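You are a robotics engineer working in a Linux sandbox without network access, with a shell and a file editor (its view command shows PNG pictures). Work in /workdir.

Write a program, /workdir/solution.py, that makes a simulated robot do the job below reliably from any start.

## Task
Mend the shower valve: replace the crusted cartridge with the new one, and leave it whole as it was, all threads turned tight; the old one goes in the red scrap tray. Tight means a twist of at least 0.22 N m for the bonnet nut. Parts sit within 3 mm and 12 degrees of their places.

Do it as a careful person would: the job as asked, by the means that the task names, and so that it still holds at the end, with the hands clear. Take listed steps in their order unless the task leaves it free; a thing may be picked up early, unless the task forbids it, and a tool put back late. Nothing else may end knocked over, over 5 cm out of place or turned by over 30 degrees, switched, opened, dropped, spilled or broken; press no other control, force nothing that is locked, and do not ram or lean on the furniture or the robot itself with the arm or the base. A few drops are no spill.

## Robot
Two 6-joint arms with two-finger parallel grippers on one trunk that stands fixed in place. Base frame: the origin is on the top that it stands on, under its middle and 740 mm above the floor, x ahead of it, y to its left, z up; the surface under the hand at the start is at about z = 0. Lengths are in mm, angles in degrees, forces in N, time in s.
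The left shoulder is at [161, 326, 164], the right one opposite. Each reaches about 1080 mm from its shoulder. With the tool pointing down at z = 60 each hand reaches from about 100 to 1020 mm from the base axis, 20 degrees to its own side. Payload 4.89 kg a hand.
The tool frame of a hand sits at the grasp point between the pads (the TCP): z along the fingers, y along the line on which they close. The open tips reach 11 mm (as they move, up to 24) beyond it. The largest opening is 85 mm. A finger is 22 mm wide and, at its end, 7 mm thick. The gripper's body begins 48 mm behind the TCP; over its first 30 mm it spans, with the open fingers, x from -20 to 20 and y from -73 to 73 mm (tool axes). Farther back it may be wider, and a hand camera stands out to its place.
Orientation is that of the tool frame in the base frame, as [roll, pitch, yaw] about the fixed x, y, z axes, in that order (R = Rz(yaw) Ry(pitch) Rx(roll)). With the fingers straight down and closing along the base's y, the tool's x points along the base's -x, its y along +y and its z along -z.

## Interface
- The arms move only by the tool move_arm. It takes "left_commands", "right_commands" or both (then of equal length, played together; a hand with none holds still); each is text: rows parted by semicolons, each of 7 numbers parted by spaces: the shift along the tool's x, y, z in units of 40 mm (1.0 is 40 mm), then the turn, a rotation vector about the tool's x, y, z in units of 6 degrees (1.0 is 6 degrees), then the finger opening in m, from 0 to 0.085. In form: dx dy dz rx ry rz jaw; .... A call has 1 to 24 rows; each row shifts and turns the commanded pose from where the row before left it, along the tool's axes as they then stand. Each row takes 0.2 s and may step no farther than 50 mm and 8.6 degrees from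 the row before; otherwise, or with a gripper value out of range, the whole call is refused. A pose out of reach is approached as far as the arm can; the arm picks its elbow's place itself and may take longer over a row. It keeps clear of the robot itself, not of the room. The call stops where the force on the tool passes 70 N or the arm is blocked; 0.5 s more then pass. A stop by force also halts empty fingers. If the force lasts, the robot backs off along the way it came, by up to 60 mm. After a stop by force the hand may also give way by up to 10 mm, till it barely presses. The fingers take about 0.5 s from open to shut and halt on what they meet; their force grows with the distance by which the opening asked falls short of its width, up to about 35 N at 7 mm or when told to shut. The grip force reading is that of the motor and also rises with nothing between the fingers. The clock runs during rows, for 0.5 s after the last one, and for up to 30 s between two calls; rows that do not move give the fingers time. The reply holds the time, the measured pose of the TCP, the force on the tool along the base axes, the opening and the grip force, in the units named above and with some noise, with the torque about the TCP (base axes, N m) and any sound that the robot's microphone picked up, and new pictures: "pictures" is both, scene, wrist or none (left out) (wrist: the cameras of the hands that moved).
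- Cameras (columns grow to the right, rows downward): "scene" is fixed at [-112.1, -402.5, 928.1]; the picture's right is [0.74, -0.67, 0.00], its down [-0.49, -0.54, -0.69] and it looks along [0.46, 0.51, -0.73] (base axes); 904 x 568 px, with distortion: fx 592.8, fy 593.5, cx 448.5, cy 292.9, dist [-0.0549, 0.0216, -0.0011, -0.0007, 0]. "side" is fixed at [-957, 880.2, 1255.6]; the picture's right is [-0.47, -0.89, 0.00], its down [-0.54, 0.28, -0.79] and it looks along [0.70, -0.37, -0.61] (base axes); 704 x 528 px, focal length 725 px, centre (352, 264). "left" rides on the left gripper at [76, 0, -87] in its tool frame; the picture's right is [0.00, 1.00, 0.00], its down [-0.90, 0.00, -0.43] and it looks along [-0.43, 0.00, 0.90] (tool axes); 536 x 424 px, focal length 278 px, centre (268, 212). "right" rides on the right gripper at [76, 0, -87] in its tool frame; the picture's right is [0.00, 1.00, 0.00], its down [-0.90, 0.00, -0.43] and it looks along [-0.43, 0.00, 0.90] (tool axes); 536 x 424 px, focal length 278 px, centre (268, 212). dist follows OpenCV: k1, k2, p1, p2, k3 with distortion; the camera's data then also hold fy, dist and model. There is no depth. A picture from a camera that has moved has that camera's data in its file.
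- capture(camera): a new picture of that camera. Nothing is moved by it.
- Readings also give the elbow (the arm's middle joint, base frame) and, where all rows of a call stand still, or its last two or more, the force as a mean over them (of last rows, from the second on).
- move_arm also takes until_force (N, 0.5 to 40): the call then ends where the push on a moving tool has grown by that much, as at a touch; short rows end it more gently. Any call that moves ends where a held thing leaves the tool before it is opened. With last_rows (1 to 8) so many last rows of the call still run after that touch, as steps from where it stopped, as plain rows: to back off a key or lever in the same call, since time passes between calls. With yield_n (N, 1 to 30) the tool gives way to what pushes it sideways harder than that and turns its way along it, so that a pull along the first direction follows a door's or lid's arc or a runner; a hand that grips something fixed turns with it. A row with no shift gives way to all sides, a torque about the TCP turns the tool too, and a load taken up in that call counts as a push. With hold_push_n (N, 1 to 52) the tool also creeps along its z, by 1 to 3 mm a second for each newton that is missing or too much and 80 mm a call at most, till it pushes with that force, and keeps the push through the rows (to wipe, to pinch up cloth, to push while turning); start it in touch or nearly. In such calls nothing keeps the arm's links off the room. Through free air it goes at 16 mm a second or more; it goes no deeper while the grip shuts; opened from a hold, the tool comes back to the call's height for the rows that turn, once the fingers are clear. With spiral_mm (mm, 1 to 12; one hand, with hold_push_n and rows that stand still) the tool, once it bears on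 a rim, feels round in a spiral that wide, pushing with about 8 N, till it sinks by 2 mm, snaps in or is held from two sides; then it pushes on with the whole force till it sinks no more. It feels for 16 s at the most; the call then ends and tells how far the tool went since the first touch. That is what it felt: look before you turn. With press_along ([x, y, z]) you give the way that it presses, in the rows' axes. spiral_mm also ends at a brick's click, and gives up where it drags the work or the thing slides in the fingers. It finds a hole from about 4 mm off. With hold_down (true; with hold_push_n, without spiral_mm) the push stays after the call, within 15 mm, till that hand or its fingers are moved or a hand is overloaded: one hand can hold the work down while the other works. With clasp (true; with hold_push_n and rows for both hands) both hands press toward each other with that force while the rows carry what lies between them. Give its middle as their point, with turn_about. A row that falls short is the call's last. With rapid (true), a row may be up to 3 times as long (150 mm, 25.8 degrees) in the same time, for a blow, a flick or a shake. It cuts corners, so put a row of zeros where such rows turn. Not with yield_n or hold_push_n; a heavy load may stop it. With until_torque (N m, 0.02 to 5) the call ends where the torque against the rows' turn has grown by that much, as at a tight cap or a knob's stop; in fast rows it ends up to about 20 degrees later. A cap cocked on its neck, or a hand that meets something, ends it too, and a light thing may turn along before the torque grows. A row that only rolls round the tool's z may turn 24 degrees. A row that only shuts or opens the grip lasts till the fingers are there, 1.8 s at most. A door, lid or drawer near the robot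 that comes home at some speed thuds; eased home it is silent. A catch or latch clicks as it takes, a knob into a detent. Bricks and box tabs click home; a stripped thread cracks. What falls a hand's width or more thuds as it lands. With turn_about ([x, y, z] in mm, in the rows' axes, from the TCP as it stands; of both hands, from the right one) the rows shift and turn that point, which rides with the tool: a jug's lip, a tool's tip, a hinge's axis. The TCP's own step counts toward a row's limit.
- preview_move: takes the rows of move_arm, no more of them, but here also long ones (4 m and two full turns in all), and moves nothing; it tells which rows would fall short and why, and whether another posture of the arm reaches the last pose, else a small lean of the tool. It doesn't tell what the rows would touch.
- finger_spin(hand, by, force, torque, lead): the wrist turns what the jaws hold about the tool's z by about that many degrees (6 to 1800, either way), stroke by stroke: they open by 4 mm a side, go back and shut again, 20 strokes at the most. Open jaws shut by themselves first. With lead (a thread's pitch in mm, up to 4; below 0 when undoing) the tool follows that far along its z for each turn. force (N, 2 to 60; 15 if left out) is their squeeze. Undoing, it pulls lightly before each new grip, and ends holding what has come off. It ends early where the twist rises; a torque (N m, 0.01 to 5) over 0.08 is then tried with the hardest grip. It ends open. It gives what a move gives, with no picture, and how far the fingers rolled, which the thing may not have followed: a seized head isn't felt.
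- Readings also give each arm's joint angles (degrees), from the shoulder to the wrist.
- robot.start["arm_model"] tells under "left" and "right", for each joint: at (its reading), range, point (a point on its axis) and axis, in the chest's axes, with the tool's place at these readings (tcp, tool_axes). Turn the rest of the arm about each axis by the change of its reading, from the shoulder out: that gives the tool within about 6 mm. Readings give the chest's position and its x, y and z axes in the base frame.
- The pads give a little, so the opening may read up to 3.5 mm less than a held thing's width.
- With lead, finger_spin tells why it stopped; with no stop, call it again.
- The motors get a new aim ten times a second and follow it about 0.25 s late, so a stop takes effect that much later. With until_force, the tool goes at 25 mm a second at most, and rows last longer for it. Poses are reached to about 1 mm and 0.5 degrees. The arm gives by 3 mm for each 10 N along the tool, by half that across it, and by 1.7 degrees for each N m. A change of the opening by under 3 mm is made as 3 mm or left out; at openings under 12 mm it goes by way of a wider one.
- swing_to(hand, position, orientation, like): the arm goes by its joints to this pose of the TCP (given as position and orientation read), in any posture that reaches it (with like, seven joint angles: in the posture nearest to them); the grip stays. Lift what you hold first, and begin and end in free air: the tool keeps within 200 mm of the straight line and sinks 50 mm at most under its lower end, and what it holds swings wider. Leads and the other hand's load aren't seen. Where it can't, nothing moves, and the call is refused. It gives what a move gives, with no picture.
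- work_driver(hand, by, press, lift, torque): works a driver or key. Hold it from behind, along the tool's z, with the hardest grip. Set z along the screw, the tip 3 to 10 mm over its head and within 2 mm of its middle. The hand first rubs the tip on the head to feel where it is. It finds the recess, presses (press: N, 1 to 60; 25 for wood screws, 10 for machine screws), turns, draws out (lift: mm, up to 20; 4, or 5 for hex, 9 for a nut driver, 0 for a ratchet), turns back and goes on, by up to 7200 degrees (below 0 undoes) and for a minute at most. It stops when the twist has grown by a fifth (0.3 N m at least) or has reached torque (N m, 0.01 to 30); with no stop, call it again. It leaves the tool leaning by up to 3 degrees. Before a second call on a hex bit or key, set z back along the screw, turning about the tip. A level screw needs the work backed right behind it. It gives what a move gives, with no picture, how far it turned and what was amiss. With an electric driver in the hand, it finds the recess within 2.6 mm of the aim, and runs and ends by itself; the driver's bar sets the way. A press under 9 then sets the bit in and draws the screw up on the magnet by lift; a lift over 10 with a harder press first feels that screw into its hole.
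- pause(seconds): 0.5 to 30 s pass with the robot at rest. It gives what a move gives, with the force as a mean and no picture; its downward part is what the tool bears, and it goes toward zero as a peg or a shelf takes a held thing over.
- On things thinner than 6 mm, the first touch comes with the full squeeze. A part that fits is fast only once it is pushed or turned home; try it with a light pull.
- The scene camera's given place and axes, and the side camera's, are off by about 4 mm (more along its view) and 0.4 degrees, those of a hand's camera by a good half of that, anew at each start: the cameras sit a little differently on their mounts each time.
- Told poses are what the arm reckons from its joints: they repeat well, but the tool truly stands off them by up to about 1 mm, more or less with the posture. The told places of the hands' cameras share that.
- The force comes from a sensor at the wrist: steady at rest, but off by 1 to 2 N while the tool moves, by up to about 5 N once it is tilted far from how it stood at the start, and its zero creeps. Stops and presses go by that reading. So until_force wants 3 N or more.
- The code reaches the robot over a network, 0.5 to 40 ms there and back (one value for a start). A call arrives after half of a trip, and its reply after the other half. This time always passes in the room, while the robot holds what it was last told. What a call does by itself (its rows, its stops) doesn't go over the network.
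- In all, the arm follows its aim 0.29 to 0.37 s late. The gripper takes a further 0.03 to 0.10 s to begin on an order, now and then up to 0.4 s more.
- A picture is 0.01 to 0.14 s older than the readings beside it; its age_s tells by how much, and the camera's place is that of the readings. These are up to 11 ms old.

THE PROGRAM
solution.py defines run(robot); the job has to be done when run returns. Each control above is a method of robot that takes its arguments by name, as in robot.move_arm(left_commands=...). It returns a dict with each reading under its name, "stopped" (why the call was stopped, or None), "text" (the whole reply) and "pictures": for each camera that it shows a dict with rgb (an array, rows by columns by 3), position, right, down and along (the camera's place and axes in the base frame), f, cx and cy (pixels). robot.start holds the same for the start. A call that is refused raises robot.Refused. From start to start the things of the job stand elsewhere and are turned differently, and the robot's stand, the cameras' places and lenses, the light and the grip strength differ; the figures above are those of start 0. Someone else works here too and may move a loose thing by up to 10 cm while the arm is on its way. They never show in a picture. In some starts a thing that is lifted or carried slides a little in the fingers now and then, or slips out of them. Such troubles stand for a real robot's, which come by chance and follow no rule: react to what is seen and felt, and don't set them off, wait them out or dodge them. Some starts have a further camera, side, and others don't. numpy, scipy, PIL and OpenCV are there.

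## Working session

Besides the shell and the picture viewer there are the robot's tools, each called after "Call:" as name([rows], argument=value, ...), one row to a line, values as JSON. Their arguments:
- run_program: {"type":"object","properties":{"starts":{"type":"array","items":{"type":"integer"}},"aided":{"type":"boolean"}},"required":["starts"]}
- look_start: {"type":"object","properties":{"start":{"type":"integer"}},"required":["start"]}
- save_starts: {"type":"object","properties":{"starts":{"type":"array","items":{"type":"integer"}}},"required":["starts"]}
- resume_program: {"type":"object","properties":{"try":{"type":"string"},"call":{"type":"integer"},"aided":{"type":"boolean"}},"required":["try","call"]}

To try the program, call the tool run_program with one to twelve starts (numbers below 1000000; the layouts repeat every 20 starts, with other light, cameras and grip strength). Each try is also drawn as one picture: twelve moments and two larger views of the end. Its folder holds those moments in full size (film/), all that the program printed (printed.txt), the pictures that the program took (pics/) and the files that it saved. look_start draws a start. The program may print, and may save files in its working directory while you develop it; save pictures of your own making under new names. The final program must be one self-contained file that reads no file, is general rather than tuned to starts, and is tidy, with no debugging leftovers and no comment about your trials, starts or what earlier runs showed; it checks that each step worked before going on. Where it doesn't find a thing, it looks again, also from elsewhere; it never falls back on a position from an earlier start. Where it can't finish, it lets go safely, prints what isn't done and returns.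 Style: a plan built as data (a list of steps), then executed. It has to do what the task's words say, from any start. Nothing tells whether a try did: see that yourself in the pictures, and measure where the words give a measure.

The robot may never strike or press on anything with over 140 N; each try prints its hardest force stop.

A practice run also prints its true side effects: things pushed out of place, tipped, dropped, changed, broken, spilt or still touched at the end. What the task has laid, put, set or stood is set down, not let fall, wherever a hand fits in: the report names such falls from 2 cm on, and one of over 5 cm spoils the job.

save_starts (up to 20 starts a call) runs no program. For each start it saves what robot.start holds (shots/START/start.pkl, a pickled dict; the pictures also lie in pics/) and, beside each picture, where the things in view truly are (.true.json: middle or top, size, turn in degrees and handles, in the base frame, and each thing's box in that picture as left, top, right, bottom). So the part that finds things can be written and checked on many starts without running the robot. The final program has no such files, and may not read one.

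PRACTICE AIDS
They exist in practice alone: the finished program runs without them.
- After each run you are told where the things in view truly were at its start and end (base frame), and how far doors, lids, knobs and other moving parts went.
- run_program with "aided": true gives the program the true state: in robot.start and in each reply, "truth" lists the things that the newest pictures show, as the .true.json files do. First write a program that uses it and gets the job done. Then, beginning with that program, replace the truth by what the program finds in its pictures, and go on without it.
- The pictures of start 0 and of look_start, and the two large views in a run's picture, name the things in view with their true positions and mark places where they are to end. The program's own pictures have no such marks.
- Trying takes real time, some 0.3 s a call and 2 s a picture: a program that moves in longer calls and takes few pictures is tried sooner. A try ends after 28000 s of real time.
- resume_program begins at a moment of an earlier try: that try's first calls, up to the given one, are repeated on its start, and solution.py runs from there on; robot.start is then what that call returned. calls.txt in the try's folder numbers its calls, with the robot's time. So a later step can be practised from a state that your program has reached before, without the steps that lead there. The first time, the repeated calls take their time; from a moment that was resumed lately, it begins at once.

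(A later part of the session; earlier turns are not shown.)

```bash
cd /workdir && sed -n 300,595p dev/p3_job.py
```

```text
        close = self.close_views(raised(valve, 175)[:3, 3], 4)
        if len(close) < 2:
            raise OutOfReach('the valve cannot be seen from close by')
        blockers = self.solids('valve') + bulk('valve', valve)[1:3]
        valve = fit(SHAPES['valve'], valve, close + list(views), (8, 8, 0.03, 0.03, 0.03, 4), valve, blockers,
                    (14, 10, 6, 4, 2.5, 1.5, 1.5), calibrate=True)
        if likeness(SHAPES['valve'], valve, close, blockers) < 0.55:
            raise Trouble('the valve does not look as it should')
        self.note('valve', frame(*valve[:2, 3], 0, yaw_of(valve)))
        return close

    def refit(self, name, pose, views, spread=(5, 5, 3, 3, 3, 5)):
        blockers = self.solids(name)
        pose = fit(SHAPES[name], pose, views, spread, twist(middle_of(name, pose)), blockers)
        return likeness(SHAPES[name], pose, views, blockers), pose

    def supports(self, centre, reach):
        """For each height at which a thing could rest near the centre: the places, and the colour there."""
        cells = grid(centre[0] - reach, centre[0] + reach, centre[1] - reach, centre[1] + reach, 4)
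        (tray, *_), (board, _, _, plate, _) = self.room.solids['tray'], self.room.solids['valve']
        tray, board, plate = ((cells @ normals.T - offsets)[:, abs(normals[:, 2]) < 0.5].max(1) for normals, offsets in (tray, board, plate))
        levels = [(0, (tray > 0) & (board > -10), GREEN), (TRAY_FLOOR, tray < 0, RED),
                  (12, (board < 10) & (plate > 0), ANY), (50, plate < 10, ANY)]
        return [(cells[there] + (0, 0, height), ground) for height, there, ground in levels if there.any()]

    def vacant(self, name, pose):
        """Whether a part could be at the pose: not within other things, unless nested on the valve."""
        if name not in PARTS or self.on_valve(pose):
            return True
        points = apply(pose, SHAPES[name].faces[::8, :3])
        depth = np.min([points[:, 2]] + [distance_to(shape, points) for shape in self.solids(name, 'strays')], 0)
        return (depth < -4).mean() < 0.2 and all(norm(middle_of(other, self.places[other]) - middle_of(name, pose)) > 15
                                                 for other in self.loose(name))

    def loose(self, *but):
        """The names of the parts that are off the valve."""
        return [name for name in PARTS if name in self.places and name not in but and not self.on_valve(self.places[name])]

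    def on_valve(self, pose):
        return norm(pose[:2, 3] - self.places['valve'][:2, 3]) < 12 and tilt_of(pose) < 25 and pose[2, 3] > 25

    def fits(self, name, centre, views):
        """Lists of likenesses and poses of the thing near the centre, for the likeliest kinds of pose first."""
        shape, blockers, valve = SHAPES[name], self.solids(name), self.places['valve']
        unmoved = [self.refit(name, self.places[name], views)] if name in self.places else []
        if name not in self.fallen:
            yield unmoved
        if name not in PARTS:
            places = grid(centre[0] - 130, centre[0] + 130, centre[1] - 130, centre[1] + 130, 6)
            yield search(shape, headings(name, np.eye(4), 12), places, views, blockers, 5)
            return
        if norm(valve[:2, 3] - centre[:2]) < 130:
            axis = np.array([(*valve[:2, 3], z) for z in np.arange(PARTS[name].seat, 122, 2.5)])
            yield search(shape, headings(name, np.eye(4), 10), axis, views, blockers, 4)
        levels = self.supports(centre, 132)
        for places, ground in levels:
            fits = [found for rest in rests(name)
                    for found in search(shape, headings(name, rest, 12), places, views, blockers, 5, ground=ground)]
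            yield unmoved + fits + [self.refit(name, pose, views, (5, 5, 8, 12, 12, 8))
                                    for score, pose in fits if 0.4 < score < SURE]
        for (places, ground), rest in itertools.product(levels, leanings(name)):
            near = np.min([distance_to(thing, places + (0, 0, 20)) for thing in blockers], 0) < 40
            yield search(shape, headings(name, rest, 20), places[near], views, blockers, 3, 10, ground)

    def recognise(self, name, centre, views):
        """The likeness and the pose of the thing near the centre."""
        found = []
        for fits in self.fits(name, centre, views):
            found += [(score - 0.03 * self.awry(name, pose), pose) for score, pose in fits if self.vacant(name, pose)]
            score, pose = best(found)
            if score > CLEAR and (score > SURE or self.expected(name, pose)):
                break
        return best(found)

    def expected(self, name, pose):
        return name in self.places and name not in self.fallen and norm(pose[:3, 3] - self.places[name][:3, 3]) < 12

    @staticmethod
    def awry(name, pose):
        """Whether the pose is none of those in which the thing rests by itself."""
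        return min(abs(tilt_of(pose) - tilt_of(rest)) for rest in rests(name)) > 4

    def settled(self, name, pose, views):
        """The pose with what is known added: on the valve's axis, at its seat, or flat on the bench."""
        valve, part = self.places['valve'], PARTS.get(name)
        if part and tilt_of(pose) > 6:
            return pose
        if name == 'new cartridge':
            pose = max((pose @ frame(yaw=yaw) for yaw in (0, 90, 180, 270)),
                       key=lambda T: key_shows(T, views, self.solids(name)))
        is_round = part and not part.keyed
        yaw = yaw_of(self.places[name] if is_round else pose)
        if part and norm(pose[:2, 3] - valve[:2, 3]) < 2.5:
            if abs(pose[2, 3] - part.seat) > 2.5:
                return frame(*valve[:2, 3], pose[2, 3], yaw)
            return frame(*valve[:2, 3], part.seat, yaw_of(valve) if name.endswith('cartridge') else yaw)
        if not part or abs(pose[2, 3]) < 2.8:
            return self.refit(name, frame(*pose[:2, 3], 0, yaw), views, (3, 3, 0.01, 0.01, 0.01, 0.01 if is_round else 3))[1]
        return pose

    def guesses(self, name):
        """Places worth a close look, the likeliest first."""
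        last = self.places[name][:3, 3] if name in self.places else self.places['valve'][:3, 3]
        if name in self.places:
            yield last
        for viewpoints in TOURS:
            views = self.tour(viewpoints)
            if name in PARTS:
                yield from sorted(self.map_bench(views, name), key=lambda place: norm(place - last))[:6]
            else:
                score, pose = self.find_large(name, views)
                if score > 0:
                    yield pose[:3, 3]
        if name in PARTS:
            yield from (self.places[thing][:3, 3] for thing in ('valve', 'tray'))

    def locate(self, name):
        """Looks for the thing, from close by and if need be all over the bench, and gives its pose."""
        size, doubtful = np.ptp(SHAPES[name].corners, axis=0), []
        for guess in self.guesses(name):
            for _ in range(2):
                views = self.close_views((*guess[:2], max(guess[2] + size[2] + 45, size[0], 110)),
                                         3 if name == 'new cartridge' else 2)
                score, pose = self.recognise(name, guess, views) if views else (0.0, None)
                if score < 0.55:
                    break
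                if norm(pose[:2, 3] - guess[:2]) < 50:
                    if score > (LIKELY if self.expected(name, pose) or name not in PARTS else CLEAR):
                        self.note(name, self.settled(name, pose, views))
                        if name in self.fallen:
                            self.review_neighbours(name, views)
                        return self.places[name]
                    doubtful.append((score, self.settled(name, pose, views)))
                    break
                guess = pose[:3, 3]
        score, pose = best(doubtful)
        if score < LIKELY + 0.06:
            raise OutOfReach('the %s is not to be seen' % name)
        self.note(name, pose)
        return pose

    def review_neighbours(self, name, views):
        """Notes anew the parts that a falling one may have struck."""
        for other in self.loose(name):
            place = self.places[other][:3, 3]
            if norm(place - self.places[name][:3, 3]) < 130:
                score, pose = self.recognise(other, place, views)
                if score > CLEAR:
                    self.note(other, self.settled(other, pose, views))

    def confirm(self, name, view, within):
        """Makes sure that the thing is still where it was seen."""
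        score, pose = self.refit(name, self.places[name], [view], (2, 2, 0.05, 0.05, 0.05, 2))
        if score < 0.5 or norm(middle_of(name, pose) - middle_of(name, self.places[name])) > within:
            raise Trouble('the %s is no longer where it was' % name)


# ---------------------------------------------------------------------------------------------
# Handling
# ---------------------------------------------------------------------------------------------

STANDOFF = 70.0
DRAG = 45.0
NUDGES = [(0, 0), (0, 0), (1.2, 0), (-2.4, 0), (1.2, 3), (0, -6), (0, 3)]     # along the tool's x, and about its z


class Handler(Watcher):
    """Takes parts up and sets them down. Goals are lists of (cost, pose of the part)."""

    def __init__(self, robot):
        super().__init__(robot)
        self.held = None                    # the name of the part in the fingers
        self.hold = np.eye(4)               # its pose in the tool frame
        self.slid = False
        self.least_width = 0.0              # below it the fingers are on air, or on what the part stood round
        self.hemmed_in = set()              # parts round which an arm has found no room for its fingers

    def in_tray(self, name, pose):
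        x, y, z = apply(inv(self.places['tray']), [middle_of(name, pose)])[0]
        return abs(x) < 70 and abs(y) < 55 and z < TRAY_FLOOR + PARTS[name].height / 2 + 5

    def under_plate(self, name, pose):
        return distance_to(drum(self.places['valve'], 59, 0, 46), apply(pose, SHAPES[name].corners)).min() < -1.5

    def free_spots(self, name, count):
        """Places on bare bench with room round them, each with a cost."""
        cells = grid(*BENCH_X, *BENCH_Y, CELL)
        bare = cv2.distanceTransform((self.bench == 1).astype(np.uint8), cv2.DIST_L2, 3).ravel() * CELL
        cells, bare, valve = cells[bare > 40], bare[bare > 40], self.places['valve'][:3, 3]
        apart = np.min([distance_to(shape, cells + (0, 0, 8)) for shape in self.solids(name)], 0)
        reach = np.min([norm(cells - foot, axis=1) for foot in (self.arm.foot, self.idle.foot, (0, 0, 0))], 0)
        costs = (norm(cells - valve, axis=1) + 4 * (95 - np.minimum(apart, bare + 20)).clip(0)
                 + 2 * (280 - reach).clip(0) + 1000 * (apart < 55)) / 25
        for other in self.loose(name) + ['tray']:       # nothing should have to be carried over another part
            place = middle_of(other, self.places[other]) * (1, 1, 0)
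            costs += (90 - np.minimum(off_line(place, valve, cells), off_line(cells, valve, place))).clip(0) / 12
        for _ in range(count):
            k = costs.argmin()
            yield costs[k], cells[k]
            costs = np.where(norm(cells - cells[k], axis=1) < 80, np.inf, costs)

    def parking(self, name, pose):
        """Goals on the bench: upright if it can be, else so that the next grip can turn the part further up."""
        costs, spots = zip(*[(cost + abs(yaw) / 25, frame(*cell, yaw_of(self.places['valve']) + yaw))
                             for cost, cell in self.free_spots(name, 7 if tilt_of(pose) < 8 else 9)
                             for yaw in range(-180, 180, 30)])

        def room_to_regrip(stage, choices):
            rooms = [self.room_for_hand(name, spots @ stage, grasp, width) for grasp, width, _ in choices]
            return np.max([np.zeros(len(spots))] + rooms, 0)

        goals, standing = [], room_to_regrip(rests(name)[0], grasps(name, True))
        for price, stage in stages(name):
            if price == 0 or tilt_of(stage) < tilt_of(pose) + 25:
                better = [goal for goal in goals if tilt_of(goal[1]) < tilt_of(stage) - 25]
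                spare = standing if tilt_of(stage) < 45 else room_to_regrip(stage, [
                    (grasp, width, cost) for grasp, width, cost in grasps(name, False)
                    if lean_of(stage @ grasp) <= MOST_LEAN and self.merits(name, better, grasp, width).max() > -price - 20])
                idle = price > 0 and tilt_of(stage) > tilt_of(pose) - 25
                goals += [(price + cost + 100 * (room < 6) + 60 * idle, spot @ stage)
                          for cost, spot, room in zip(costs, spots, spare)]
        return goals

    def room_for_hand(self, name, poses, grasp, width):
        """Spare room for the hand that takes or leaves the part at each of the poses."""
        tools, spare = poses @ grasp, np.full(len(poses), -1000.0)
        usable = np.flatnonzero(lean_of(tools) <= MOST_LEAN)
        if len(usable):
            tools, first = tools[usable], poses[usable[0]]
            ignore = [name]
            if self.on_valve(first):
                ignore += ['valve'] + [other for other in PARTS if other in self.places and self.on_valve(self.places[other])]
            spare[usable] = np.min([self.room.clearance(self.arm, tools @ frame(z=-back), opening, ignore=ignore)
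                                    for back, opening in ((0, width), (0, opening_for(width)), (STANDOFF, OPEN))], 0)
        return spare

    def merits(self, name, goals, grasp, width, cap=20.0):
        costs, poses = (np.array(column) for column in zip(*goals))
        spare = np.minimum(self.room_for_hand(name, poses, grasp, width), cap)
        return np.where(spare > 0, spare / 2 - costs - (lean_of(poses @ grasp) / 20) ** 2, -np.inf)

    def choose_grasps(self, name, pose, goals, upright=True):
        """Poses of the part with grasps and widths, best first, with which it can be taken and left at a goal."""
        poses, options = pose[None] if upright else alike(name, pose), []
        for grasp, width, cost in grasps(name, upright):
            spare = np.minimum(self.room_for_hand(name, poses, grasp, width), 20)
            merit = self.merits(name, goals, grasp, width, spare.max()).max() if spare.max() > 0 else -np.inf
            for start, room in zip(poses, spare):
                if room > 0 and merit > -np.inf:
                    turn = abs(wrap(yaw_of(start @ grasp) - yaw_of(self.arm.aim)))
                    price = cost + (lean_of(start @ grasp) / 20) ** 2 + turn / 200 + (spare.max() - room) / 2
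                    options.append((price - merit, start, grasp, width))
        return [option[1:] for option in sorted(options, key=lambda option: option[0])]

    def reach_round(self, name, choices):
        """Brings the open fingers round the part, with the first of the choices to which there is a way."""
        arm = self.arm
        for pose, grasp, width in choices[:6]:
            arm.jaw, within = opening_for(width), 3 if tilt_of(pose) < 8 else 6
            if self.travel(pose @ grasp @ frame(z=-STANDOFF), onward=[pose @ grasp]):
                self.confirm(name, self.look(), within)
                if arm.line(pose @ grasp, 5, until_force=8):
                    raise Trouble('the fingers touched something on their way to the %s' % name)
                self.confirm(name, self.look(), within)
                return pose, width
        raise OutOfReach('no way to the %s' % name)

    def take(self, name, choices):
        arm = self.arm
        pose, width = self.reach_round(name, choices)
        arm.shut(width)
        if abs(arm.width - width) > 5:
            raise Trouble('the fingers missed the %s' % name)
        hold = inv(arm.pose) @ pose
        if tilt_of(pose) < 1:
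            hold[1, 3] = 0
        if name == 'nut' and self.on_valve(pose):
            self.unscrew(pose[2, 3])
        self.held, self.hold, self.slid = name, hold, False
        self.least_width = 4 if name.endswith('cartridge') else max(4, width - 12)
        self.fallen.discard(name)
        self.hemmed_in.discard(name)
        del self.room.solids[name]
        self.lift()

    def drag(self, name, pose):
        """Presses on the part with the shut finger tips and draws it towards the open."""
        arm, shape, middle = self.arm, SHAPES[name], middle_of(name, pose)
        points, things = apply(pose, shape.faces[:, :3]), self.solids(name) + self.room.walls
        upper = (shape.faces[:, 3:6] @ pose[2, :3] > 0.85) & shape.shown(shape.faces[:, :3], 1e4 * pose[2, :3])
        tops = points[upper][::1 + upper.sum() // 20]
        tools = np.array([frame(*top + (0, 0, tip_depth(0)), yaw) @ DOWN for top in tops for yaw in range(0, 360, 30)])
        _, spot = next(self.free_spots(name, 1))

        def crowding(shift):
            swept = np.vstack([points[::20] + share * shift for share in (0.3, 0.6, 1)])
```

```bash
cd /workdir && cat dev/p1_motion.py
```

```text
import functools
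import itertools
from dataclasses import dataclass

import cv2
import numpy as np
from scipy.spatial.transform import Rotation as Rot


class Trouble(Exception):
    """A step did not work; it may be tried again after a new look."""


class OutOfReach(Trouble):
    """The working arm finds no way; the other one may."""


class Blocked(Trouble):
    """The arm has met something, or its own limits."""


# ---------------------------------------------------------------------------------------------
# Poses: 4 x 4 matrices, in mm and degrees
# ---------------------------------------------------------------------------------------------

DOWN = np.diag([-1.0, 1.0, -1.0, 1.0])      # fingers down, the hand camera on the -x side
inv = np.linalg.inv
norm = np.linalg.norm


def frame(x=0.0, y=0.0, z=0.0, yaw=0.0):
    c, s = np.cos(np.radians(yaw)), np.sin(np.radians(yaw))
    return np.array([[c, -s, 0, x], [s, c, 0, y], [0, 0, 1, z], [0, 0, 0, 1.0]])


def twist(shift=(0, 0, 0), turn=(0, 0, 0)):
    """The pose with that shift and that rotation vector."""
    T = np.eye(4)
    T[:3, :3], T[:3, 3] = cv2.Rodrigues(np.radians(np.array(turn, float)))[0], shift
    return T


def turn_of(T):
    return Rot.from_matrix(T[:3, :3]).as_rotvec(degrees=True)


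def yaw_of(T):
    return np.degrees(np.arctan2(-T[0, 1], T[1, 1]))


def tilt_of(T):
    return np.degrees(np.arccos(np.clip(T[2, 2], -1, 1)))


def lean_of(tools):
    """How far a tool pose, or each of a stack of them, points away from straight down."""
    return np.degrees(np.arccos(np.clip(-tools[..., 2, 2], -1, 1)))


def apply(T, points):
    """Points moved by one pose, or by each of a stack of poses."""
    return np.asarray(points, float) @ np.swapaxes(T[..., :3, :3], -1, -2) + T[..., None, :3, 3]


def raised(T, dz):
    return frame(z=dz) @ T


def wrap(degrees):
    return (degrees + 180) % 360 - 180


def lean_and_yaw(T):
    """A tool pose as a turn about the vertical, followed by a lean away from straight down."""
    axis = np.cross((0, 0, -1), T[:3, 2])
    lean = axis / max(norm(axis), 1e-9) * lean_of(T)
    return lean, yaw_of(twist(turn=-lean) @ T)


def between(a, b, step=35.0, laps=0):
    """Tool poses from a (left out) to b, one for each row; laps takes the yaw the other way round."""
    (lean_a, yaw_a), (lean_b, yaw_b) = lean_and_yaw(a), lean_and_yaw(b)
    sweep, shift = wrap(yaw_b - yaw_a) + 360 * laps, b[:3, 3] - a[:3, 3]
    n = int(np.ceil(max(1, norm(shift) / step, (abs(sweep) + norm(lean_b - lean_a)) / 8)))
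    return [twist(a[:3, 3] + t * shift, lean_a + t * (lean_b - lean_a)) @ frame(yaw=yaw_a + t * sweep) @ DOWN
            for t in np.arange(1, n + 1) / n]


# ---------------------------------------------------------------------------------------------
# Clearance: the robot as balls, the things around it as convex solids
# ---------------------------------------------------------------------------------------------

def solid(T, faces):
    """A convex solid from faces (nx, ny, nz, distance) given in the frame T."""
    faces = np.array(faces, float)
    normals = faces[:, :3] @ T[:3, :3].T
    return normals, faces[:, 3] + normals @ T[:3, 3]


def block(T, x0, x1, y0, y1, z0, z1, more=()):
    return solid(T, [(-1, 0, 0, -x0), (1, 0, 0, x1), (0, -1, 0, -y0), (0, 1, 0, y1),
                     (0, 0, -1, -z0), (0, 0, 1, z1), *more])


def drum(T, r, z0, z1):
    sides = [(np.cos(a), np.sin(a), 0, r) for a in np.radians(np.arange(0, 360, 30))]
    return solid(T, sides + [(0, 0, -1, -z0), (0, 0, 1, z1)])


def distance_to(shape, points):
    return (points @ shape[0].T - shape[1]).max(-1)


def rod(a, b, radius, n):
    """n balls (x, y, z, radius) from a to b."""
    t = np.linspace(0, 1, n)[:, None]
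    centres = np.asarray(a, float)[..., None, :] * (1 - t) + np.asarray(b, float)[..., None, :] * t
    return np.concatenate([centres, np.full(centres.shape[:-1] + (1,), float(radius))], -1)


def gap(balls, others):
    """The smallest distance between two sets of balls, for each pose."""
    apart = norm(balls[..., :, None, :3] - others[..., None, :, :3], axis=-1)
    return (apart - balls[..., :, None, 3] - others[..., None, :, 3]).min((-1, -2))


MAST = np.vstack([rod((0, 0, 30), (0, 0, 70), 50, 2), rod((-85, 0, 105), (70, 0, 105), 30, 6),
                  rod((-17, 0, 118), (-162, 0, 768), 24, 18), rod((-140, 0, 810), (-90, 0, 860), 60, 2)])
UPPER_ARM, FOREARM, WRIST_OFFSET, WRIST_LINK, TOOL_LENGTH, SHOULDER_Z = 425.0, 392.0, 134.0, 100.0, 242.0, 164.0
ROBOT_MARGIN = 14.0
LINK_MARGIN = 22.0          # the outer arm's housings have corners that stand out of its balls
SHOULDER_BALLS = 5          # they move with the first joint alone, and need little margin
OPEN = 85.0


def tip_depth(opening):
    """How far the finger tips reach beyond the TCP."""
    return 24.0 - 13.0 * (opening / OPEN) ** 2.7


def hand_balls(opening):
    half, tip = opening / 2, tip_depth(opening)
    balls = [(0, 0, -80, 36), (0, 0, -120, 46), (0, 0, -160, 46), (0, 0, -200, 42),
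             (80, 0, -94, 28), (52, 0, -114, 22), (-48, 0, -108, 22)]
    for s in (-1, 1):
        balls += [(x, s * (half + 3.5), tip - z, 5) for x in (-6, 6) for z in (5, 17)]
        balls += [(0, s * (half + 8), tip - 36, 13), (0, s * (half + 13), tip - 56, 17),
                  (0, s * (40 + half * 0.3), -68, 22)]
    return np.array(balls, float)


class Arm:
    """One arm: its kinematics, its readings and its moves."""

    def __init__(self, robot, side):
        self.robot, self.side = robot, side
        self.hand = 1 if side == 'right' else -1
        self.foot = np.array([*robot.start['arm_model'][side]['point'][0][:2], 0.0])
        self.read(robot.start)
        self.aim = self.pose.copy()         # the commanded pose, which the rows start from
        self.jaw = OPEN                     # the commanded opening
        self.barred = []                    # tool poses at which it was blocked
        picture = robot.start['pictures'][side]
        camera = np.eye(4)
        camera[:3] = np.transpose([picture[key] for key in ('right', 'down', 'along', 'position')])
        self.mount = inv(self.pose) @ camera    # the hand camera in the tool frame
        self.bench_tone = (-0.15, -0.27, 4.9)   # logarithms of red / green, blue / green and green in its pictures

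    def read(self, reply):
        self.reply = reply
        self.pose = np.eye(4)
        self.pose[:3, :3] = Rot.from_euler('xyz', reply[self.side + '_orientation'], degrees=True).as_matrix()
        self.pose[:3, 3] = reply[self.side + '_position']
        self.force = np.array(reply[self.side + '_ft_force'], float)
        self.width = reply[self.side + '_gripper_width']
        return reply

    def heading(self, points):
        d = np.asarray(points, float) - self.foot
        reach = np.maximum(np.hypot(d[..., 0], d[..., 1]), WRIST_OFFSET)
        return np.arctan2(d[..., 1], d[..., 0]) - self.hand * np.arcsin(WRIST_OFFSET / reach)

    def posture(self, poses):
        """For a stack of tool poses: balls of the lower and the outer arm, reachability, wrist roll."""
        along, up = poses[:, :3, 2], np.array([0, 0, 1.0])
        wrist = poses[:, :3, 3] - TOOL_LENGTH * along
        h = self.heading(wrist)
        ahead = np.stack([np.cos(h), np.sin(h), 0 * h], 1)
        left = np.cross(up, ahead)
        inward = self.hand * left
        link = np.cross(along, left)
        bend = norm(link, axis=1)
        link /= np.maximum(bend, 1e-6)[:, None]
        shoulder = np.broadcast_to(self.foot + SHOULDER_Z * up, wrist.shape)
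        knuckle = wrist - WRIST_LINK * link - WRIST_OFFSET * inward
        out, rise = ((knuckle - shoulder) * ahead).sum(1), knuckle[:, 2] - SHOULDER_Z
        span = np.hypot(out, rise)
        lean = np.arctan2(out, rise) - np.arccos(np.clip(
            (UPPER_ARM ** 2 + span ** 2 - FOREARM ** 2) / (2 * UPPER_ARM * span), -1, 1))
        elbow = shoulder + UPPER_ARM * (np.sin(lean)[:, None] * ahead + np.cos(lean)[:, None] * up)
        roll = np.degrees(np.arctan2((poses[:, :3, 1] * link).sum(1), -(poses[:, :3, 0] * link).sum(1)))
        reachable = ((span > 153) & (span < 803) & (abs(roll) < 164) & (bend > 0.3) & (abs(np.degrees(h)) < 160)
                     & (norm((wrist - self.foot)[:, :2], axis=1) > WRIST_OFFSET + 25))
        lower = np.concatenate([
            rod(shoulder - 130 * up, shoulder + 20 * up, 62, 4),
            rod(shoulder + 60 * inward, shoulder + 158 * inward, 61, 4),
            rod(shoulder + 138 * inward, elbow + 138 * inward, 51, 12)], 1)
        outer = np.concatenate([
            rod(elbow + 27 * inward, elbow + 147 * inward, 56, 4),
            rod(elbow + 7 * inward, knuckle + 7 * inward, 42, 10),
            rod(knuckle - 13 * inward, knuckle + 127 * inward, 41, 4),
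            rod(wrist - 110 * link, wrist + 10 * link, 41, 4),
            rod(wrist - 20 * along, wrist + 20 * along, 41, 2)], 1)
        return lower, outer, reachable, roll

    def balls(self, poses, local):
        centres = apply(poses, local[:, :3])
        return np.concatenate([centres, np.broadcast_to(local[:, 3:], centres.shape[:2] + (1,))], -1)

    def body(self):
        poses = self.aim[None]
        return np.concatenate([*self.posture(poses)[:2], self.balls(poses, hand_balls(OPEN))], 1)[0]

    def rows(self, poses):
        rows = []
        for a, b in zip([self.aim, *poses], poses):
            step = inv(a) @ b
            rows.append(' '.join('%.6f' % v for v in (*step[:3, 3] / 40, *turn_of(step) / 6, self.jaw / 1000)))
        return {self.side + '_commands': ';'.join(rows)}

    def allowed(self, poses):
        """Whether the robot itself finds every pose of the path in reach."""
        stride = int(np.ceil(len(poses) / 24))
        try:
            reply = self.robot.preview_move(**self.rows(poses[::-stride][::-1]))
        except self.robot.Refused:
            return True
        return 'fall short' not in reply['text']

    def play(self, poses, **options):
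        """Moves through the poses, one row each. True if the move was stopped."""
        for first in range(0, len(poses), 24):
            part = poses[first:first + 24]
            asked = {k: v for k, v in options.items() if k != 'pictures' or first + 24 >= len(poses)}
            reply = self.read(self.robot.move_arm(**self.rows(part), **asked))
            reason = 'the arm fell short' if 'out of reach' in reply['text'] else reply['stopped']
            if reason:
                line, start, self.aim = part[-1][:3, 3] - self.aim[:3, 3], self.aim, self.pose.copy()
                if 'left the tool' in reason:
                    raise Trouble(reason)
                if 'asked' not in reason:
                    self.barred.append(self.pose)
                    raise Blocked(reason)
                if 'until_force' in options:
                    self.aim = twist((self.pose[:3, 3] - start[:3, 3]) @ line / (line @ line) * line) @ start
                return True
            self.aim = part[-1].copy()
        return False

    def trust_reading(self):
        """In free air the reading corrects the bookkeeping of the commanded pose."""
        error = inv(self.aim) @ self.pose
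        self.aim = self.aim @ twist(error[:3, 3] * (1 if norm(error[:3, 3]) > 2 else 0.6), turn_of(error) * 0.35)

    def line(self, goal, step=35.0, **options):
        return self.play(between(self.aim, goal, step), **options)

    def rest(self, rows=2, **options):
        return self.play([self.aim] * rows, **options)

    def grip(self, opening):
        self.jaw = opening
        self.rest(1)

    def shut(self, width):
        """Shuts the fingers gently, from close by, on something of that width."""
        self.grip(width + 6)
        self.grip(0)


class Room:
    """What the arms must keep clear of, and the ways round it."""

    def __init__(self, arms):
        self.arms = arms
        self.solids = {}                    # name -> list of convex solids
        self.walls = []

    def clearance(self, arm, poses, opening=OPEN, load=None, ignore=()):
        """Spare room at each tool pose; negative where the pose will not do."""
        poses = np.asarray(poses)
        lower, outer, reachable, _ = arm.posture(poses)
        local = hand_balls(opening)
        fingers = arm.balls(poses, local)
        hand = fingers if load is None else arm.balls(poses, np.vstack([local, np.c_[load, np.full(len(load), 3.0)]]))
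        whole = np.concatenate([lower[:, 4:], outer, hand], 1)
        others = [MAST] + [other.body() for other in self.arms if other is not arm]
        spare = np.minimum(gap(np.concatenate([outer[:, -6:], hand], 1), lower), gap(whole, np.vstack(others)))
        low = np.concatenate([outer, fingers], 1)
        spare = np.minimum(spare - ROBOT_MARGIN, 6 * ((low[..., 2] - low[..., 3]).min(1) - 1))
        radii = np.concatenate([lower[:, 4:, 3], outer[..., 3] + LINK_MARGIN, hand[..., 3]], 1)
        for shape in self.walls + [shape for name, shapes in self.solids.items() if name not in ignore for shape in shapes]:
            gaps = distance_to(shape, whole[..., :3]) - radii
            spare = np.minimum(spare, np.minimum(4 * gaps[:, :SHOULDER_BALLS].min(1), gaps[:, SHOULDER_BALLS:].min(1) - 4))
        for pose in arm.barred:
            marks = [(0, 0, 0), (80, 0, -90), (0, 0, -TOOL_LENGTH)]
            spare = np.minimum(spare, norm(apply(poses, marks) - apply(pose, marks), axis=2).max(1) - 50)
        return np.where(reachable, spare, -1000.0)

    def sag(self, arm, cruise, floor, opening, load):
        """The path brought down close to what is under it, so that a load could never fall far."""
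        path, sinking = np.array(cruise), np.ones(len(cruise), bool)
        while sinking.any():
            lower = frame(z=-8) @ path
            sinking &= (lower[:, 2, 3] >= floor) & (self.clearance(arm, lower, opening, load) >= 14)
            path[sinking] = lower[sinking]
        rows = np.arange(len(path))
        path[:, 2, 3] = (path[:, 2, 3] - 22 * (abs(rows - rows[:, None]) - 1).clip(0)).max(1)
        return list(path)

    def routes(self, arm, goal, opening, load):
        """Clear paths to the goal as lists of legs, the low and short ones first."""
        start = arm.aim
        ends = self.clearance(arm, [start, goal], opening, load).min()
        rise, distance = goal[2, 3] - start[2, 3], norm(goal[:3, 3] - start[:3, 3])
        lifts = [(0, 0)] + [(max(rise, 0) + dz, max(-rise, 0) + dz) for dz in (0, 30, 70, 130, 200, 300)]
        bows = [np.zeros(3)] + [frame(yaw=a)[:3, 0] * size for size in (80, 160, 260) for a in range(0, 360, 45)]
        ways = sorted(itertools.product(lifts, bows), key=lambda way: min(way[0]) + norm(way[1]))
        step = 35 if load is None else 18

        def legs_of(cruise):
            before, after = cruise[0][2, 3] > start[2, 3] + 1, cruise[-1][2, 3] > goal[2, 3] + 1
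            return [between(start, cruise[0])] * int(before) + [cruise[1:]] + [between(cruise[-1], goal)] * int(after)

        def is_clear(legs, need):
            path = np.array([start, *itertools.chain(*legs)])
            path = np.concatenate([path[1:], (path[1:] + path[:-1]) / 2])
            return self.clearance(arm, path, opening, load).min() >= min(need, ends - 2)

        for need, ((up, down), bow) in itertools.product((8.0, 1.0), ways):
            a, b = raised(start, up), raised(goal, down)
            for laps in (0, 1, -1):
                cruise = [a] + between(a, b, step * (distance + 1) / (distance + 1 + np.pi * norm(bow)), laps)
                cruise = [twist(bow * np.sin(np.pi * k / (len(cruise) - 1))) @ T for k, T in enumerate(cruise)]
                if abs(np.diff(arm.posture(np.array(cruise))[3])).max() < 60:
                    if is_clear(legs_of(cruise), need):
                        if load is not None:
                            floor = np.r_[start[2, 3], np.full(len(cruise) - 2, min(start[2, 3], goal[2, 3])), goal[2, 3]]
                            low = legs_of(self.sag(arm, cruise, floor, opening, load))
                            if is_clear(low, need):
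                                yield low
                        yield legs_of(cruise)
                    break
```

```bash
cd /workdir && cat dev/p2_vision.py
```

```text
# ---------------------------------------------------------------------------------------------
# Shapes of the things. Each stands on its origin; levers, keys and notches point along -x.
# ---------------------------------------------------------------------------------------------

ANY, GREEN, OTHER, BRASS, BLUE, RED, WOOD, DARK, WHITE, CHROME, EDGE = range(-1, 10)
EDGE_BINS = 8


def turned(profile, colours, at=np.eye(4), sides=36):
    """A convex piece from its profile of (radius, z), with a colour for each band."""
    a = (np.arange(sides) + 0.5) * 2 * np.pi / sides
    ring = np.c_[np.cos(a), np.sin(a)] / np.cos(np.pi / sides)
    return np.array([apply(at, np.c_[r * ring, np.full(sides, z)]) for r, z in profile]), colours


def rounded(r, z0, z1, colour, at=np.eye(4), sides=36):
    return turned([(0, z0), (r, z0), (r, z1), (0, z1)], [colour] * 3, at, sides)


def prism(lower, upper, colour):
    """A convex piece between two polygons that run anticlockwise as seen from the upper one."""
    lower, upper = np.array(lower, float), np.array(upper, float)
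    return np.array([0 * lower + lower.mean(0), lower, upper, 0 * upper + upper.mean(0)]), [colour] * 3


def bar(x0, x1, y0, y1, z0, z1, colour):
    return prism(*([(x0, y0, z), (x1, y0, z), (x1, y1, z), (x0, y1, z)] for z in (z0, z1)), colour)


def hidden_by(shape, points, eye, inset=0.25):
    """Which points the convex solid hides from the eye."""
    room = shape[1] - inset - points @ shape[0].T
    rate = (eye - points) @ shape[0].T
    t = room / np.where(abs(rate) < 1e-9, 1e-9, rate)
    return np.where(rate < 0, t, 0).max(1).clip(0) < np.where(rate >= 0, t, 1).min(1).clip(None, 1)


class Shape:
    """Samples of the faces and edges of convex pieces, and what a camera sees of them."""

    def __init__(self, pieces, spacing=3.0):
        self.spacing, self.hulls = spacing, []
        faces, edges = [], []
        for rings, colours in pieces:
            low, high = rings[:-1], rings[1:]
            low2, high2 = np.roll(low, -1, 1), np.roll(high, -1, 1)
            normals = np.cross(high2 - low, high - low2) / 2
            areas = norm(normals, axis=2)
            normals /= areas[..., None]
            planes = np.c_[normals.reshape(-1, 3), (normals * low).sum(2).ravel()]
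            planes = planes[np.unique(planes.round(2) + 0.0, axis=0, return_index=True)[1]]
            self.hulls.append((planes[:, :3], planes[:, 3]))
            for i, j in np.ndindex(areas.shape):
                a, b, c, d = low[i, j], low2[i, j], high[i, j], high2[i, j]
                across, along = self.steps(max(norm(b - a), norm(d - c)), 1.5), self.steps(norm(c - a), 1.5)
                for u, v in itertools.product(across, along):
                    share = 2 * ((1 - v) * norm(b - a) + v * norm(d - c)) / (norm(b - a) + norm(d - c))
                    faces.append([*(1 - v) * (a + u * (b - a)) + v * (c + u * (d - c)), *normals[i, j], colours[i],
                                  share * areas[i, j] / len(across) / len(along)])
                for end, other in ((c, (i, j - 1)), (b, (i - 1, j)))[:2 if i else 1]:
                    steps = self.steps(norm(end - a), 1)
                    edges += [[*a + t * (end - a), *(end - a) / len(steps), *normals[i, j], *normals[other],
                               colours[i], colours[other[0]]] for t in steps]
        self.faces, self.edges = np.array(faces), np.array(edges)
        self.corners = np.unique(np.vstack([rings.reshape(-1, 3) for rings, _ in pieces]).round(2), axis=0)
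        self.middle = (self.corners.min(0) + self.corners.max(0)) / 2

    def resting(self, turn):
        """The pose with that turn whose middle is over the origin and whose lowest point is at z = 0."""
        x, y, _ = apply(turn, [self.middle])[0]
        return frame(-x, -y, -apply(turn, self.corners)[:, 2].min()) @ turn

    def steps(self, length, scale):
        n = int(np.ceil(length / self.spacing / scale))
        return (np.arange(n) + 0.5) / n

    def shown(self, points, eye):
        return ~np.any([hidden_by(hull, points, eye) for hull in self.hulls], 0)

    @staticmethod
    def telling(colours, normals, rays, up):
        """Which faces stand out: chrome that mirrors the bench looks like the bench."""
        mirrored = (2 * (normals * rays).sum(1)[:, None] * normals - rays) @ up
        return (colours != ANY) & ((colours != CHROME) | (mirrored > 0.05))

    def contour(self, pose, eye, faint=True):
        """The visible edges: points, steps along them, weights, points beside them, and which are outline."""
        eye, up = apply(inv(pose), [eye])[0], pose[2, :3]
        points, steps, n1, n2, (c1, c2) = *np.split(self.edges[:, :12], 4, 1), self.edges[:, 12:].T
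        rays = (eye - points) / norm(eye - points, axis=1)[:, None]
        front1, front2 = (n1 * rays).sum(1) > 0, (n2 * rays).sum(1) > 0
        tells1, tells2 = (front & self.telling(c, n, rays, up) for front, c, n in ((front1, c1, n1), (front2, c2, n2)))
        crease = front1 & front2 & (((n1 * n2).sum(1) < 0.87) | (c1 != c2))
        shiny = faint & (front1 & (c1 == CHROME) | front2 & (c2 == CHROME))
        keep = np.flatnonzero(((front1 != front2) | crease) & (tells1 | tells2 | shiny))
        keep = keep[self.shown(points[keep], eye)]
        points, steps, rays = points[keep], steps[keep], rays[keep]
        outward = np.cross(steps, rays)
        lengths = norm(outward, axis=1)
        outward *= (np.sign((outward * (n1 + n2)[keep]).sum(1)) / np.maximum(lengths, 1e-6))[:, None]
        beside = points + self.spacing * outward
        outline = ~crease[keep] & self.shown(beside + 2 * (points - eye), eye)
        weights = lengths * np.where((crease & (c1 == c2) & (tells1 == tells2))[keep], 0.35, 1)
        return apply(pose, points), steps @ pose[:3, :3].T, weights, apply(pose, beside), outline

    def surface(self, pose, eye):
        """The visible face samples: points, colours and apparent areas."""
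        eye = apply(inv(pose), [eye])[0]
        points, normals, (colours, areas) = self.faces[:, :3], self.faces[:, 3:6], self.faces[:, 6:].T
        rays = (eye - points) / norm(eye - points, axis=1)[:, None]
        colours, areas = colours.astype(int), areas * (normals * rays).sum(1)
        keep = np.flatnonzero((areas > 0) & self.telling(colours, normals, rays, pose[2, :3]))
        keep = keep[::1 + len(keep) // 400]
        keep = keep[self.shown(points[keep], eye)]
        return apply(pose, points[keep]), colours[keep], areas[keep]


def cartridge(body, band, stem):
    return Shape([
        turned([(0, 0), (15.5, 0), (17.5, 2), (17.5, 13.2), (17.5, 45.5), (16, 46.2), (0, 46.2)],
               [body, body, band, body, body, body]),
        turned([(0, 45), (10.5, 45), (10.5, 61.1), (9, 61.8), (0, 61.8)], [body] * 4, sides=24),
        turned([(0, 61), (4.45, 61), (4.45, 80.9), (3.05, 82.4), (0, 82.4)], [stem] * 4, sides=4),
        bar(-21, -16, -3.9, 3.9, 21.6, 38, band)])


SHAPES = {
    'handle': Shape([
        turned([(0, 0), (7, 0), (18, 0), (17.4, 26.8), (15, 32.4), (0, 32.4)], [DARK] + [CHROME] * 4),
        prism(*([(-73, -5.3, z), (-15, -7.7, z), (-15, 7.7, z), (-73, 5.3, z)] for z in (20, 28)), CHROME),
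        rounded(2.8, 30, 32.6, BLUE, frame(y=-5), 12), rounded(2.8, 30, 32.6, RED, frame(y=5), 12)]),
    'sleeve': Shape([turned([(0, 0), (28, 0), (30, 0), (30, 40.6), (28.5, 43.1), (11.8, 44.3), (0, 44.3)],
                            [ANY, CHROME, CHROME, CHROME, CHROME, ANY])]),
    'nut': Shape([turned([(0, 0), (22.5, 0), (27, 0), (27, 29.8), (25, 32.3), (11.3, 32.3), (0, 32.3)],
                         [ANY, BRASS, BRASS, BRASS, BRASS, ANY])]),
    'old cartridge': cartridge(OTHER, DARK, ANY),
    'new cartridge': cartridge(WHITE, BLUE, BRASS),
    'valve': Shape([bar(-84.85, 84.85, -119.8, 119.8, 0, 12.3, WOOD), rounded(59.8, 48, 50, DARK, sides=72)], 6),
    'tray': Shape([bar(-80, 80, -65, 65, 0, 30, RED)], 6),
    'leaflet': Shape([prism(*([(0, y, 0), (193, y, 0), (150, y, 265)] for y in (210, -210)), OTHER)], 16),
}


# ---------------------------------------------------------------------------------------------
# Pictures of the hand cameras, and the fitting of shapes to them
# ---------------------------------------------------------------------------------------------

def ramp(values, low, high):
    return np.clip((values - low) / (high - low), 0, 1)


def sample(image, uv, interpolation=cv2.INTER_LINEAR):
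    uv = np.asarray(uv, np.float32)
    return cv2.remap(image, uv[..., 0], uv[..., 1], interpolation, borderMode=cv2.BORDER_REPLICATE)


class View:
    """A picture of a hand camera, with a map for each colour and each direction of edges."""

    def __init__(self, arm, picture, robot_balls):
        self.arm, self.tool = arm, arm.pose.copy()
        self.f, self.centre = picture['f'], np.array([picture['cx'], picture['cy']]) - 0.5
        rgb = picture['rgb'].astype(np.float32)
        self.tones = cv2.GaussianBlur(np.sqrt(rgb + 4), (0, 0), 0.7)
        self.open = np.zeros(rgb.shape[:2], np.uint8)
        self.open[3:-3, 3:-3] = 1
        self.mask_robot(robot_balls, arm.width)
        self.maps = np.array(self.colour_maps(rgb) + self.edge_maps(), np.float32)

    @property
    def camera(self):
        return self.tool @ self.arm.mount

    @property
    def eye(self):
        return self.camera[:3, 3]

    def project(self, points, camera=None):
        local = apply(inv(self.camera if camera is None else camera), points)
        return local[..., :2] / np.maximum(local[..., 2:], 1) * self.f + self.centre

    def pixels(self, uv):
        h, w = self.open.shape
        return np.rint(uv[..., 1].clip(0, h - 1)).astype(int), np.rint(uv[..., 0].clip(0, w - 1)).astype(int)

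    def sees(self, points):
        return self.open[self.pixels(self.project(points))] > 0

    def mask_robot(self, balls, opening):
        half, tip = opening / 2, tip_depth(opening)
        outlines = [apply(self.tool, list(itertools.product((-20, 20), (-24, 24), (-50, -85))))]
        for s in (-1, 1):
            for corners in ([(-0.5, tip), (8, tip), (-0.5, tip - 38), (14, tip - 22)],
                            [(1, tip - 38), (16, tip - 22), (50 - half * 0.4, -52), (55 - half * 0.4, -85), (14 - half, -85)],
                            [(-half, -60), (20, -60), (20, -85), (-half, -85)]):
                outlines.append(apply(self.tool, [(x, s * (half + y), z) for y, z in corners for x in (-11, 12)]))
        around = np.array(list(itertools.product((-1, 0, 1), repeat=3)), float)
        around = around[around.any(1)] / norm(around[around.any(1)], axis=1)[:, None]
        depth = apply(inv(self.camera), balls[:, :3])[:, 2]
        outlines += [ball[:3] + 1.1 * ball[3] * around for ball in balls[depth > balls[:, 3] * 1.2 + 10]]
        for points in outlines:
            cv2.fillConvexPoly(self.open, cv2.convexHull(self.project(points).clip(-3000, 3000).astype(np.int32)), 0)

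    def colour_maps(self, rgb):
        """Colours are judged against that of the green bench, which takes out the camera's cast."""
        r, g, b = np.moveaxis(np.log(cv2.GaussianBlur(rgb, (0, 0), 0.8) + 6), 2, 0)
        warm, cool = r - g, b - g
        greenish = (warm < 0.05) & (cool < -0.05) & (warm + cool < -0.26) & (self.open > 0)
        if greenish.sum() > 8000:
            self.arm.bench_tone = [np.median(c[greenish]) for c in (warm, cool, g)]
        warm, cool, light = (c - tone for c, tone in zip((warm, cool, g), self.arm.bench_tone))
        green = ramp(np.maximum(warm, cool), 0.17, 0.08) * ramp(cool, -0.45, -0.25)
        brass = ramp(warm - cool, 0.4, 0.8) * ramp(cool, -0.1, -0.4)
        blue = ramp(cool - warm, 0.2, 0.5)
        red = ramp(warm, 0.55, 0.8) * ramp(cool, -0.1, 0.1)
        wood = ramp(warm, 0.3, 0.42) * ramp(warm, 0.95, 0.75) * ramp(cool, 0.1, 0)
        dark = ramp(light, -0.2, -0.6) * (1 - green) * (1 - red)
        white = (1 - green) * ramp(abs(warm - cool), 0.4, 0.2) * ramp(light, -0.8, -0.4)
        other = (1 - green) * (1 - brass) * (1 - red)
        return [green, other, brass, blue, red, wood, dark, white, other * (1 - wood) * (1 - 0.4 * dark)]

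    def edge_maps(self):
        gx, gy = (cv2.Sobel(self.tones, cv2.CV_32F, *order, scale=1 / 8) for order in ((1, 0), (0, 1)))
        xx, xy, yy = (gx * gx).sum(2), (gx * gy).sum(2), (gy * gy).sum(2)
        maps = []
        for a in np.arange(EDGE_BINS) * np.pi / EDGE_BINS:
            across = (np.sin(a) ** 2 * xx - 2 * np.sin(a) * np.cos(a) * xy + np.cos(a) ** 2 * yy).clip(0)
            response = ramp(np.sqrt(across), 0.12, 0.45) * (across / (xx + yy + 1e-6)) ** 5
            maps.append(cv2.GaussianBlur(cv2.dilate(response.astype(np.float32), np.ones((3, 3))), (0, 0), 0.8))
        return maps

    def directions(self, points, steps):
        along = self.project(points + 0.1 * steps) - self.project(points)
        return along / np.maximum(norm(along, axis=1), 1e-9)[:, None]

    def find_edges(self, points, steps, reach):
        """The picture's edges nearest to the given ones: places, normals and how distinct they are."""
        uv, along = self.project(points), self.directions(points, steps)
        across = along[:, ::-1] * (1, -1)
        offsets = np.arange(-reach - 0.75, reach + 0.76, 0.25)
        lines = uv[:, None] + offsets[:, None] * across[:, None]
        profile = sum(sample(self.tones, lines + k * along[:, None], cv2.INTER_CUBIC) for k in (-1.5, 0, 1.5)) / 3
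        slope, offsets = norm(profile[:, 4:] - profile[:, :-4], axis=2), offsets[2:-2]
        a, b, c = slope[:, :-2], slope[:, 1:-1], slope[:, 2:]
        merit = ((b >= a) & (b > c)) * np.sqrt(b) * np.exp(-0.7 * (offsets[1:-1] / reach) ** 2)
        i, k = np.arange(len(uv)), merit.argmax(1)
        offset = offsets[k + 1] + 0.125 * (a - c)[i, k] / np.minimum((a - 2 * b + c)[i, k], -1e-6)
        trust = ramp(b[i, k], 0.12, 0.5) * (merit[i, k] > 0) * self.open[self.pixels(uv)]
        return uv + np.where(trust > 0, offset, 0)[:, None] * across, across, trust


def unblocked(points, eye, blockers, inset=0.0):
    return ~np.any([np.zeros(len(points), bool)] + [hidden_by(shape, points, eye, inset) for shape in blockers], 0)


def match(shape, pose, views, shifts=np.zeros((1, 3)), blockers=(), most=400, ground=GREEN):
    """How well the views show the shape's edges, its colours and the ground round it (0 to 1), for each shift."""
    total, count, whole = np.zeros((3, len(shifts))), np.zeros((3, len(shifts))), np.full((3, 1), 1e-9)
    for view in views:
        points, steps, lengths, beside, outline = shape.contour(pose, view.eye)
        along = view.directions(points, steps)
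        bins = np.rint(np.arctan2(along[:, 1], along[:, 0]) / np.pi * EDGE_BINS).astype(int) % EDGE_BINS
        patches, colours, areas = shape.surface(pose, view.eye)
        groups = [(points, EDGE + bins, lengths), (patches, colours, areas / np.sqrt(np.bincount(colours, areas)[colours])),
                  (beside[outline], np.full(outline.sum(), ground), lengths[outline])]
        for k, (probes, channels, weights) in enumerate(groups):
            if len(probes) > most:
                picked = np.searchsorted(np.cumsum(weights), (np.arange(most) + 0.5) / most * weights.sum())
                probes, channels, weights = probes[picked], channels[picked], np.full(most, weights.sum() / most)
            rows, columns = view.pixels(view.project(probes + shifts[:, None]))
            seen = view.open[rows, columns] * (weights * unblocked(probes, view.eye, blockers))
            total[k] += (view.maps[channels, rows, columns] * seen).sum(1)
            count[k] += seen.sum(1)
            whole[k] += weights.sum() / len(views)
    return total / np.maximum(count, 0.42 * min(len(views), 2) * whole)


def likeness(shape, pose, views, blockers=()):
    edges, colour, _ = match(shape, pose, views, blockers=blockers)[:, 0]
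    return float(edges ** 0.6 * colour ** 0.4)


def fit(shape, pose, views, spread, pivot, blockers=(), reaches=(6, 4, 2.5, 1.5), calibrate=False):
    """The pose that lays the shape's edges on those of the views.

    spread tells how far it may be from the given one, along and about the axes of the frame pivot.
    With calibrate, the mount of the camera is corrected along with it.
    """
    arm, mount, back = views[0].arm, views[0].arm.mount, inv(pivot)
    spread = np.array([*spread, *((3, 3, 3, 0.5, 0.5, 0.5) if calibrate else ())], float)
    x = np.zeros(len(spread))

    def move(x):
        return pivot @ twist(x[:3], x[3:6]) @ back

    def mounted(x):
        return mount @ twist(x[6:9], x[9:]) if calibrate else mount

    for reach in reaches:
        pairs = []
        for view in views:
            points, steps, lengths, _, _ = shape.contour(move(x) @ pose, view.eye, faint=False)
            keep = view.sees(points) & unblocked(points, view.eye, blockers)
            if keep.any():
                places, normals, trust = view.find_edges(points[keep], steps[keep], reach)
                pairs.append((view, apply(inv(move(x)), points[keep]), places, normals, trust * lengths[keep] / shape.spacing))
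        if not pairs:
            break

        def errors(x):
            return np.concatenate([((view.project(apply(move(x), points), view.tool @ mounted(x)) - places) * normals).sum(1)
                                   for view, points, places, normals, _ in pairs])

        for _ in range(4):
            e = errors(x)
            slopes = np.array([errors(x + 0.01 * d) - e for d in np.eye(len(x))]) / 0.01
            weights = np.concatenate([pair[4] for pair in pairs]) / (1 + (3 * e / reach) ** 2) / (0.5 * reach) ** 2
            x = x - np.linalg.solve((slopes * weights) @ slopes.T + np.diag(spread ** -2), (slopes * weights) @ e + x / spread ** 2)
        arm.mount = mounted(x)
    return move(x) @ pose


def grid(x0, x1, y0, y1, step, z=0.0):
    return np.array(list(itertools.product(np.arange(x0, x1 + 1e-6, step), np.arange(y0, y1 + 1e-6, step), [z])))


def search(shape, rests, places, views, blockers=(), tries=8, play=0.5, ground=GREEN):
    """Likenesses and poses of the best fits among the resting poses at the places; play lets them rise and tilt."""
    for view in views:
        probes = places + (0, 0, apply(rests[0], [shape.middle])[0, 2])
        rows, columns = view.pixels(view.project(probes))
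        reach = int(14 * view.f / (view.eye[2] - probes[0, 2])) | 1 if len(places) else 1
        bare = cv2.erode(view.maps[GREEN], np.ones((reach, reach)))[rows, columns] > 0.5
        places = places[~(bare & (view.open[rows, columns] > 0))]
    tiles = np.unique((places[:, :2] - places[:, :2].min(0, initial=1e4)) // (50 * shape.spacing), axis=0, return_inverse=True)[1].ravel()
    rough = []
    for tile in (places[tiles == k] for k in np.unique(tiles)):
        for rest in rests:
            edges, colour, around = match(shape, twist(tile.mean(0)) @ rest, views, tile - tile.mean(0), (), 40, max(ground, 0))
            scores = colour * (edges ** 2 if ground == ANY else (edges + 0.5) * (around + 0.15))
            rough.append((scores.max(), twist(tile[scores.argmax()]) @ rest))
    fits = []
    for _, pose in sorted(rough, key=lambda found: -found[0])[:tries]:
        pivot = twist(apply(pose, [shape.middle])[0])
        pose = fit(shape, pose, views, (10, 10, play, play, play, 10), pivot, blockers, (8, 5, 3, 2))
        fits.append((likeness(shape, pose, views, blockers), pose))
    return fits


def best(fits):
    return max(fits, key=lambda found: found[0], default=(0.0, None))


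def held_pose(shape, pose, view):
    """For a held part: its likeness near the given pose, and the likeness and pose of the best fit after a slide."""
    tool = view.tool

    def refined(pose, spread):
        pivot = twist(apply(pose, [shape.middle])[0] - tool[:3, 3]) @ tool
        pose = fit(shape, pose, [view], spread, pivot, reaches=(5, 3, 2, 1.5))
        return likeness(shape, pose, [view]), pose

    slides = grid(-9, 9, -16.5, 18, 1.5)[:, [0, 2, 1]] @ tool[:3, :3].T
    rough = []
    for swing in range(-18, 19, 6):
        swung = tool @ twist((0, 0, 12), (0, swing, 0)) @ inv(tool) @ pose
        edges, colour, _ = match(shape, swung, [view], slides, most=120)
        scores = edges ** 0.6 * colour ** 0.4
        rough.append((scores.max(), twist(slides[scores.argmax()]) @ swung))
    fits = [refined(start, (3, 0.7, 3, 1, 6, 5)) for _, start in sorted(rough, key=lambda found: -found[0])[:3]]
    return refined(pose, (1.5, 0.5, 1.5, 0.3, 1.5, 3))[0], best(fits)


def key_shows(pose, views, blockers):
    """How blue the views are where the new cartridge would have its key (0 to 1)."""
    probes = np.array([(-21.1, y, z) for y in (-2, 0, 2) for z in (28, 31, 34, 37)] + [(-19.5, y, 38.1) for y in (-2, 0, 2)])
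    blue = [np.full(3, 0.3)]
    for view in views:
        points = apply(pose, probes[SHAPES['new cartridge'].shown(probes, apply(inv(pose), [view.eye])[0])])
        points = points[view.sees(points) & unblocked(points, view.eye, blockers)]
        blue.append(view.maps[BLUE][view.pixels(view.project(points))])
    return np.concatenate(blue).mean()
```

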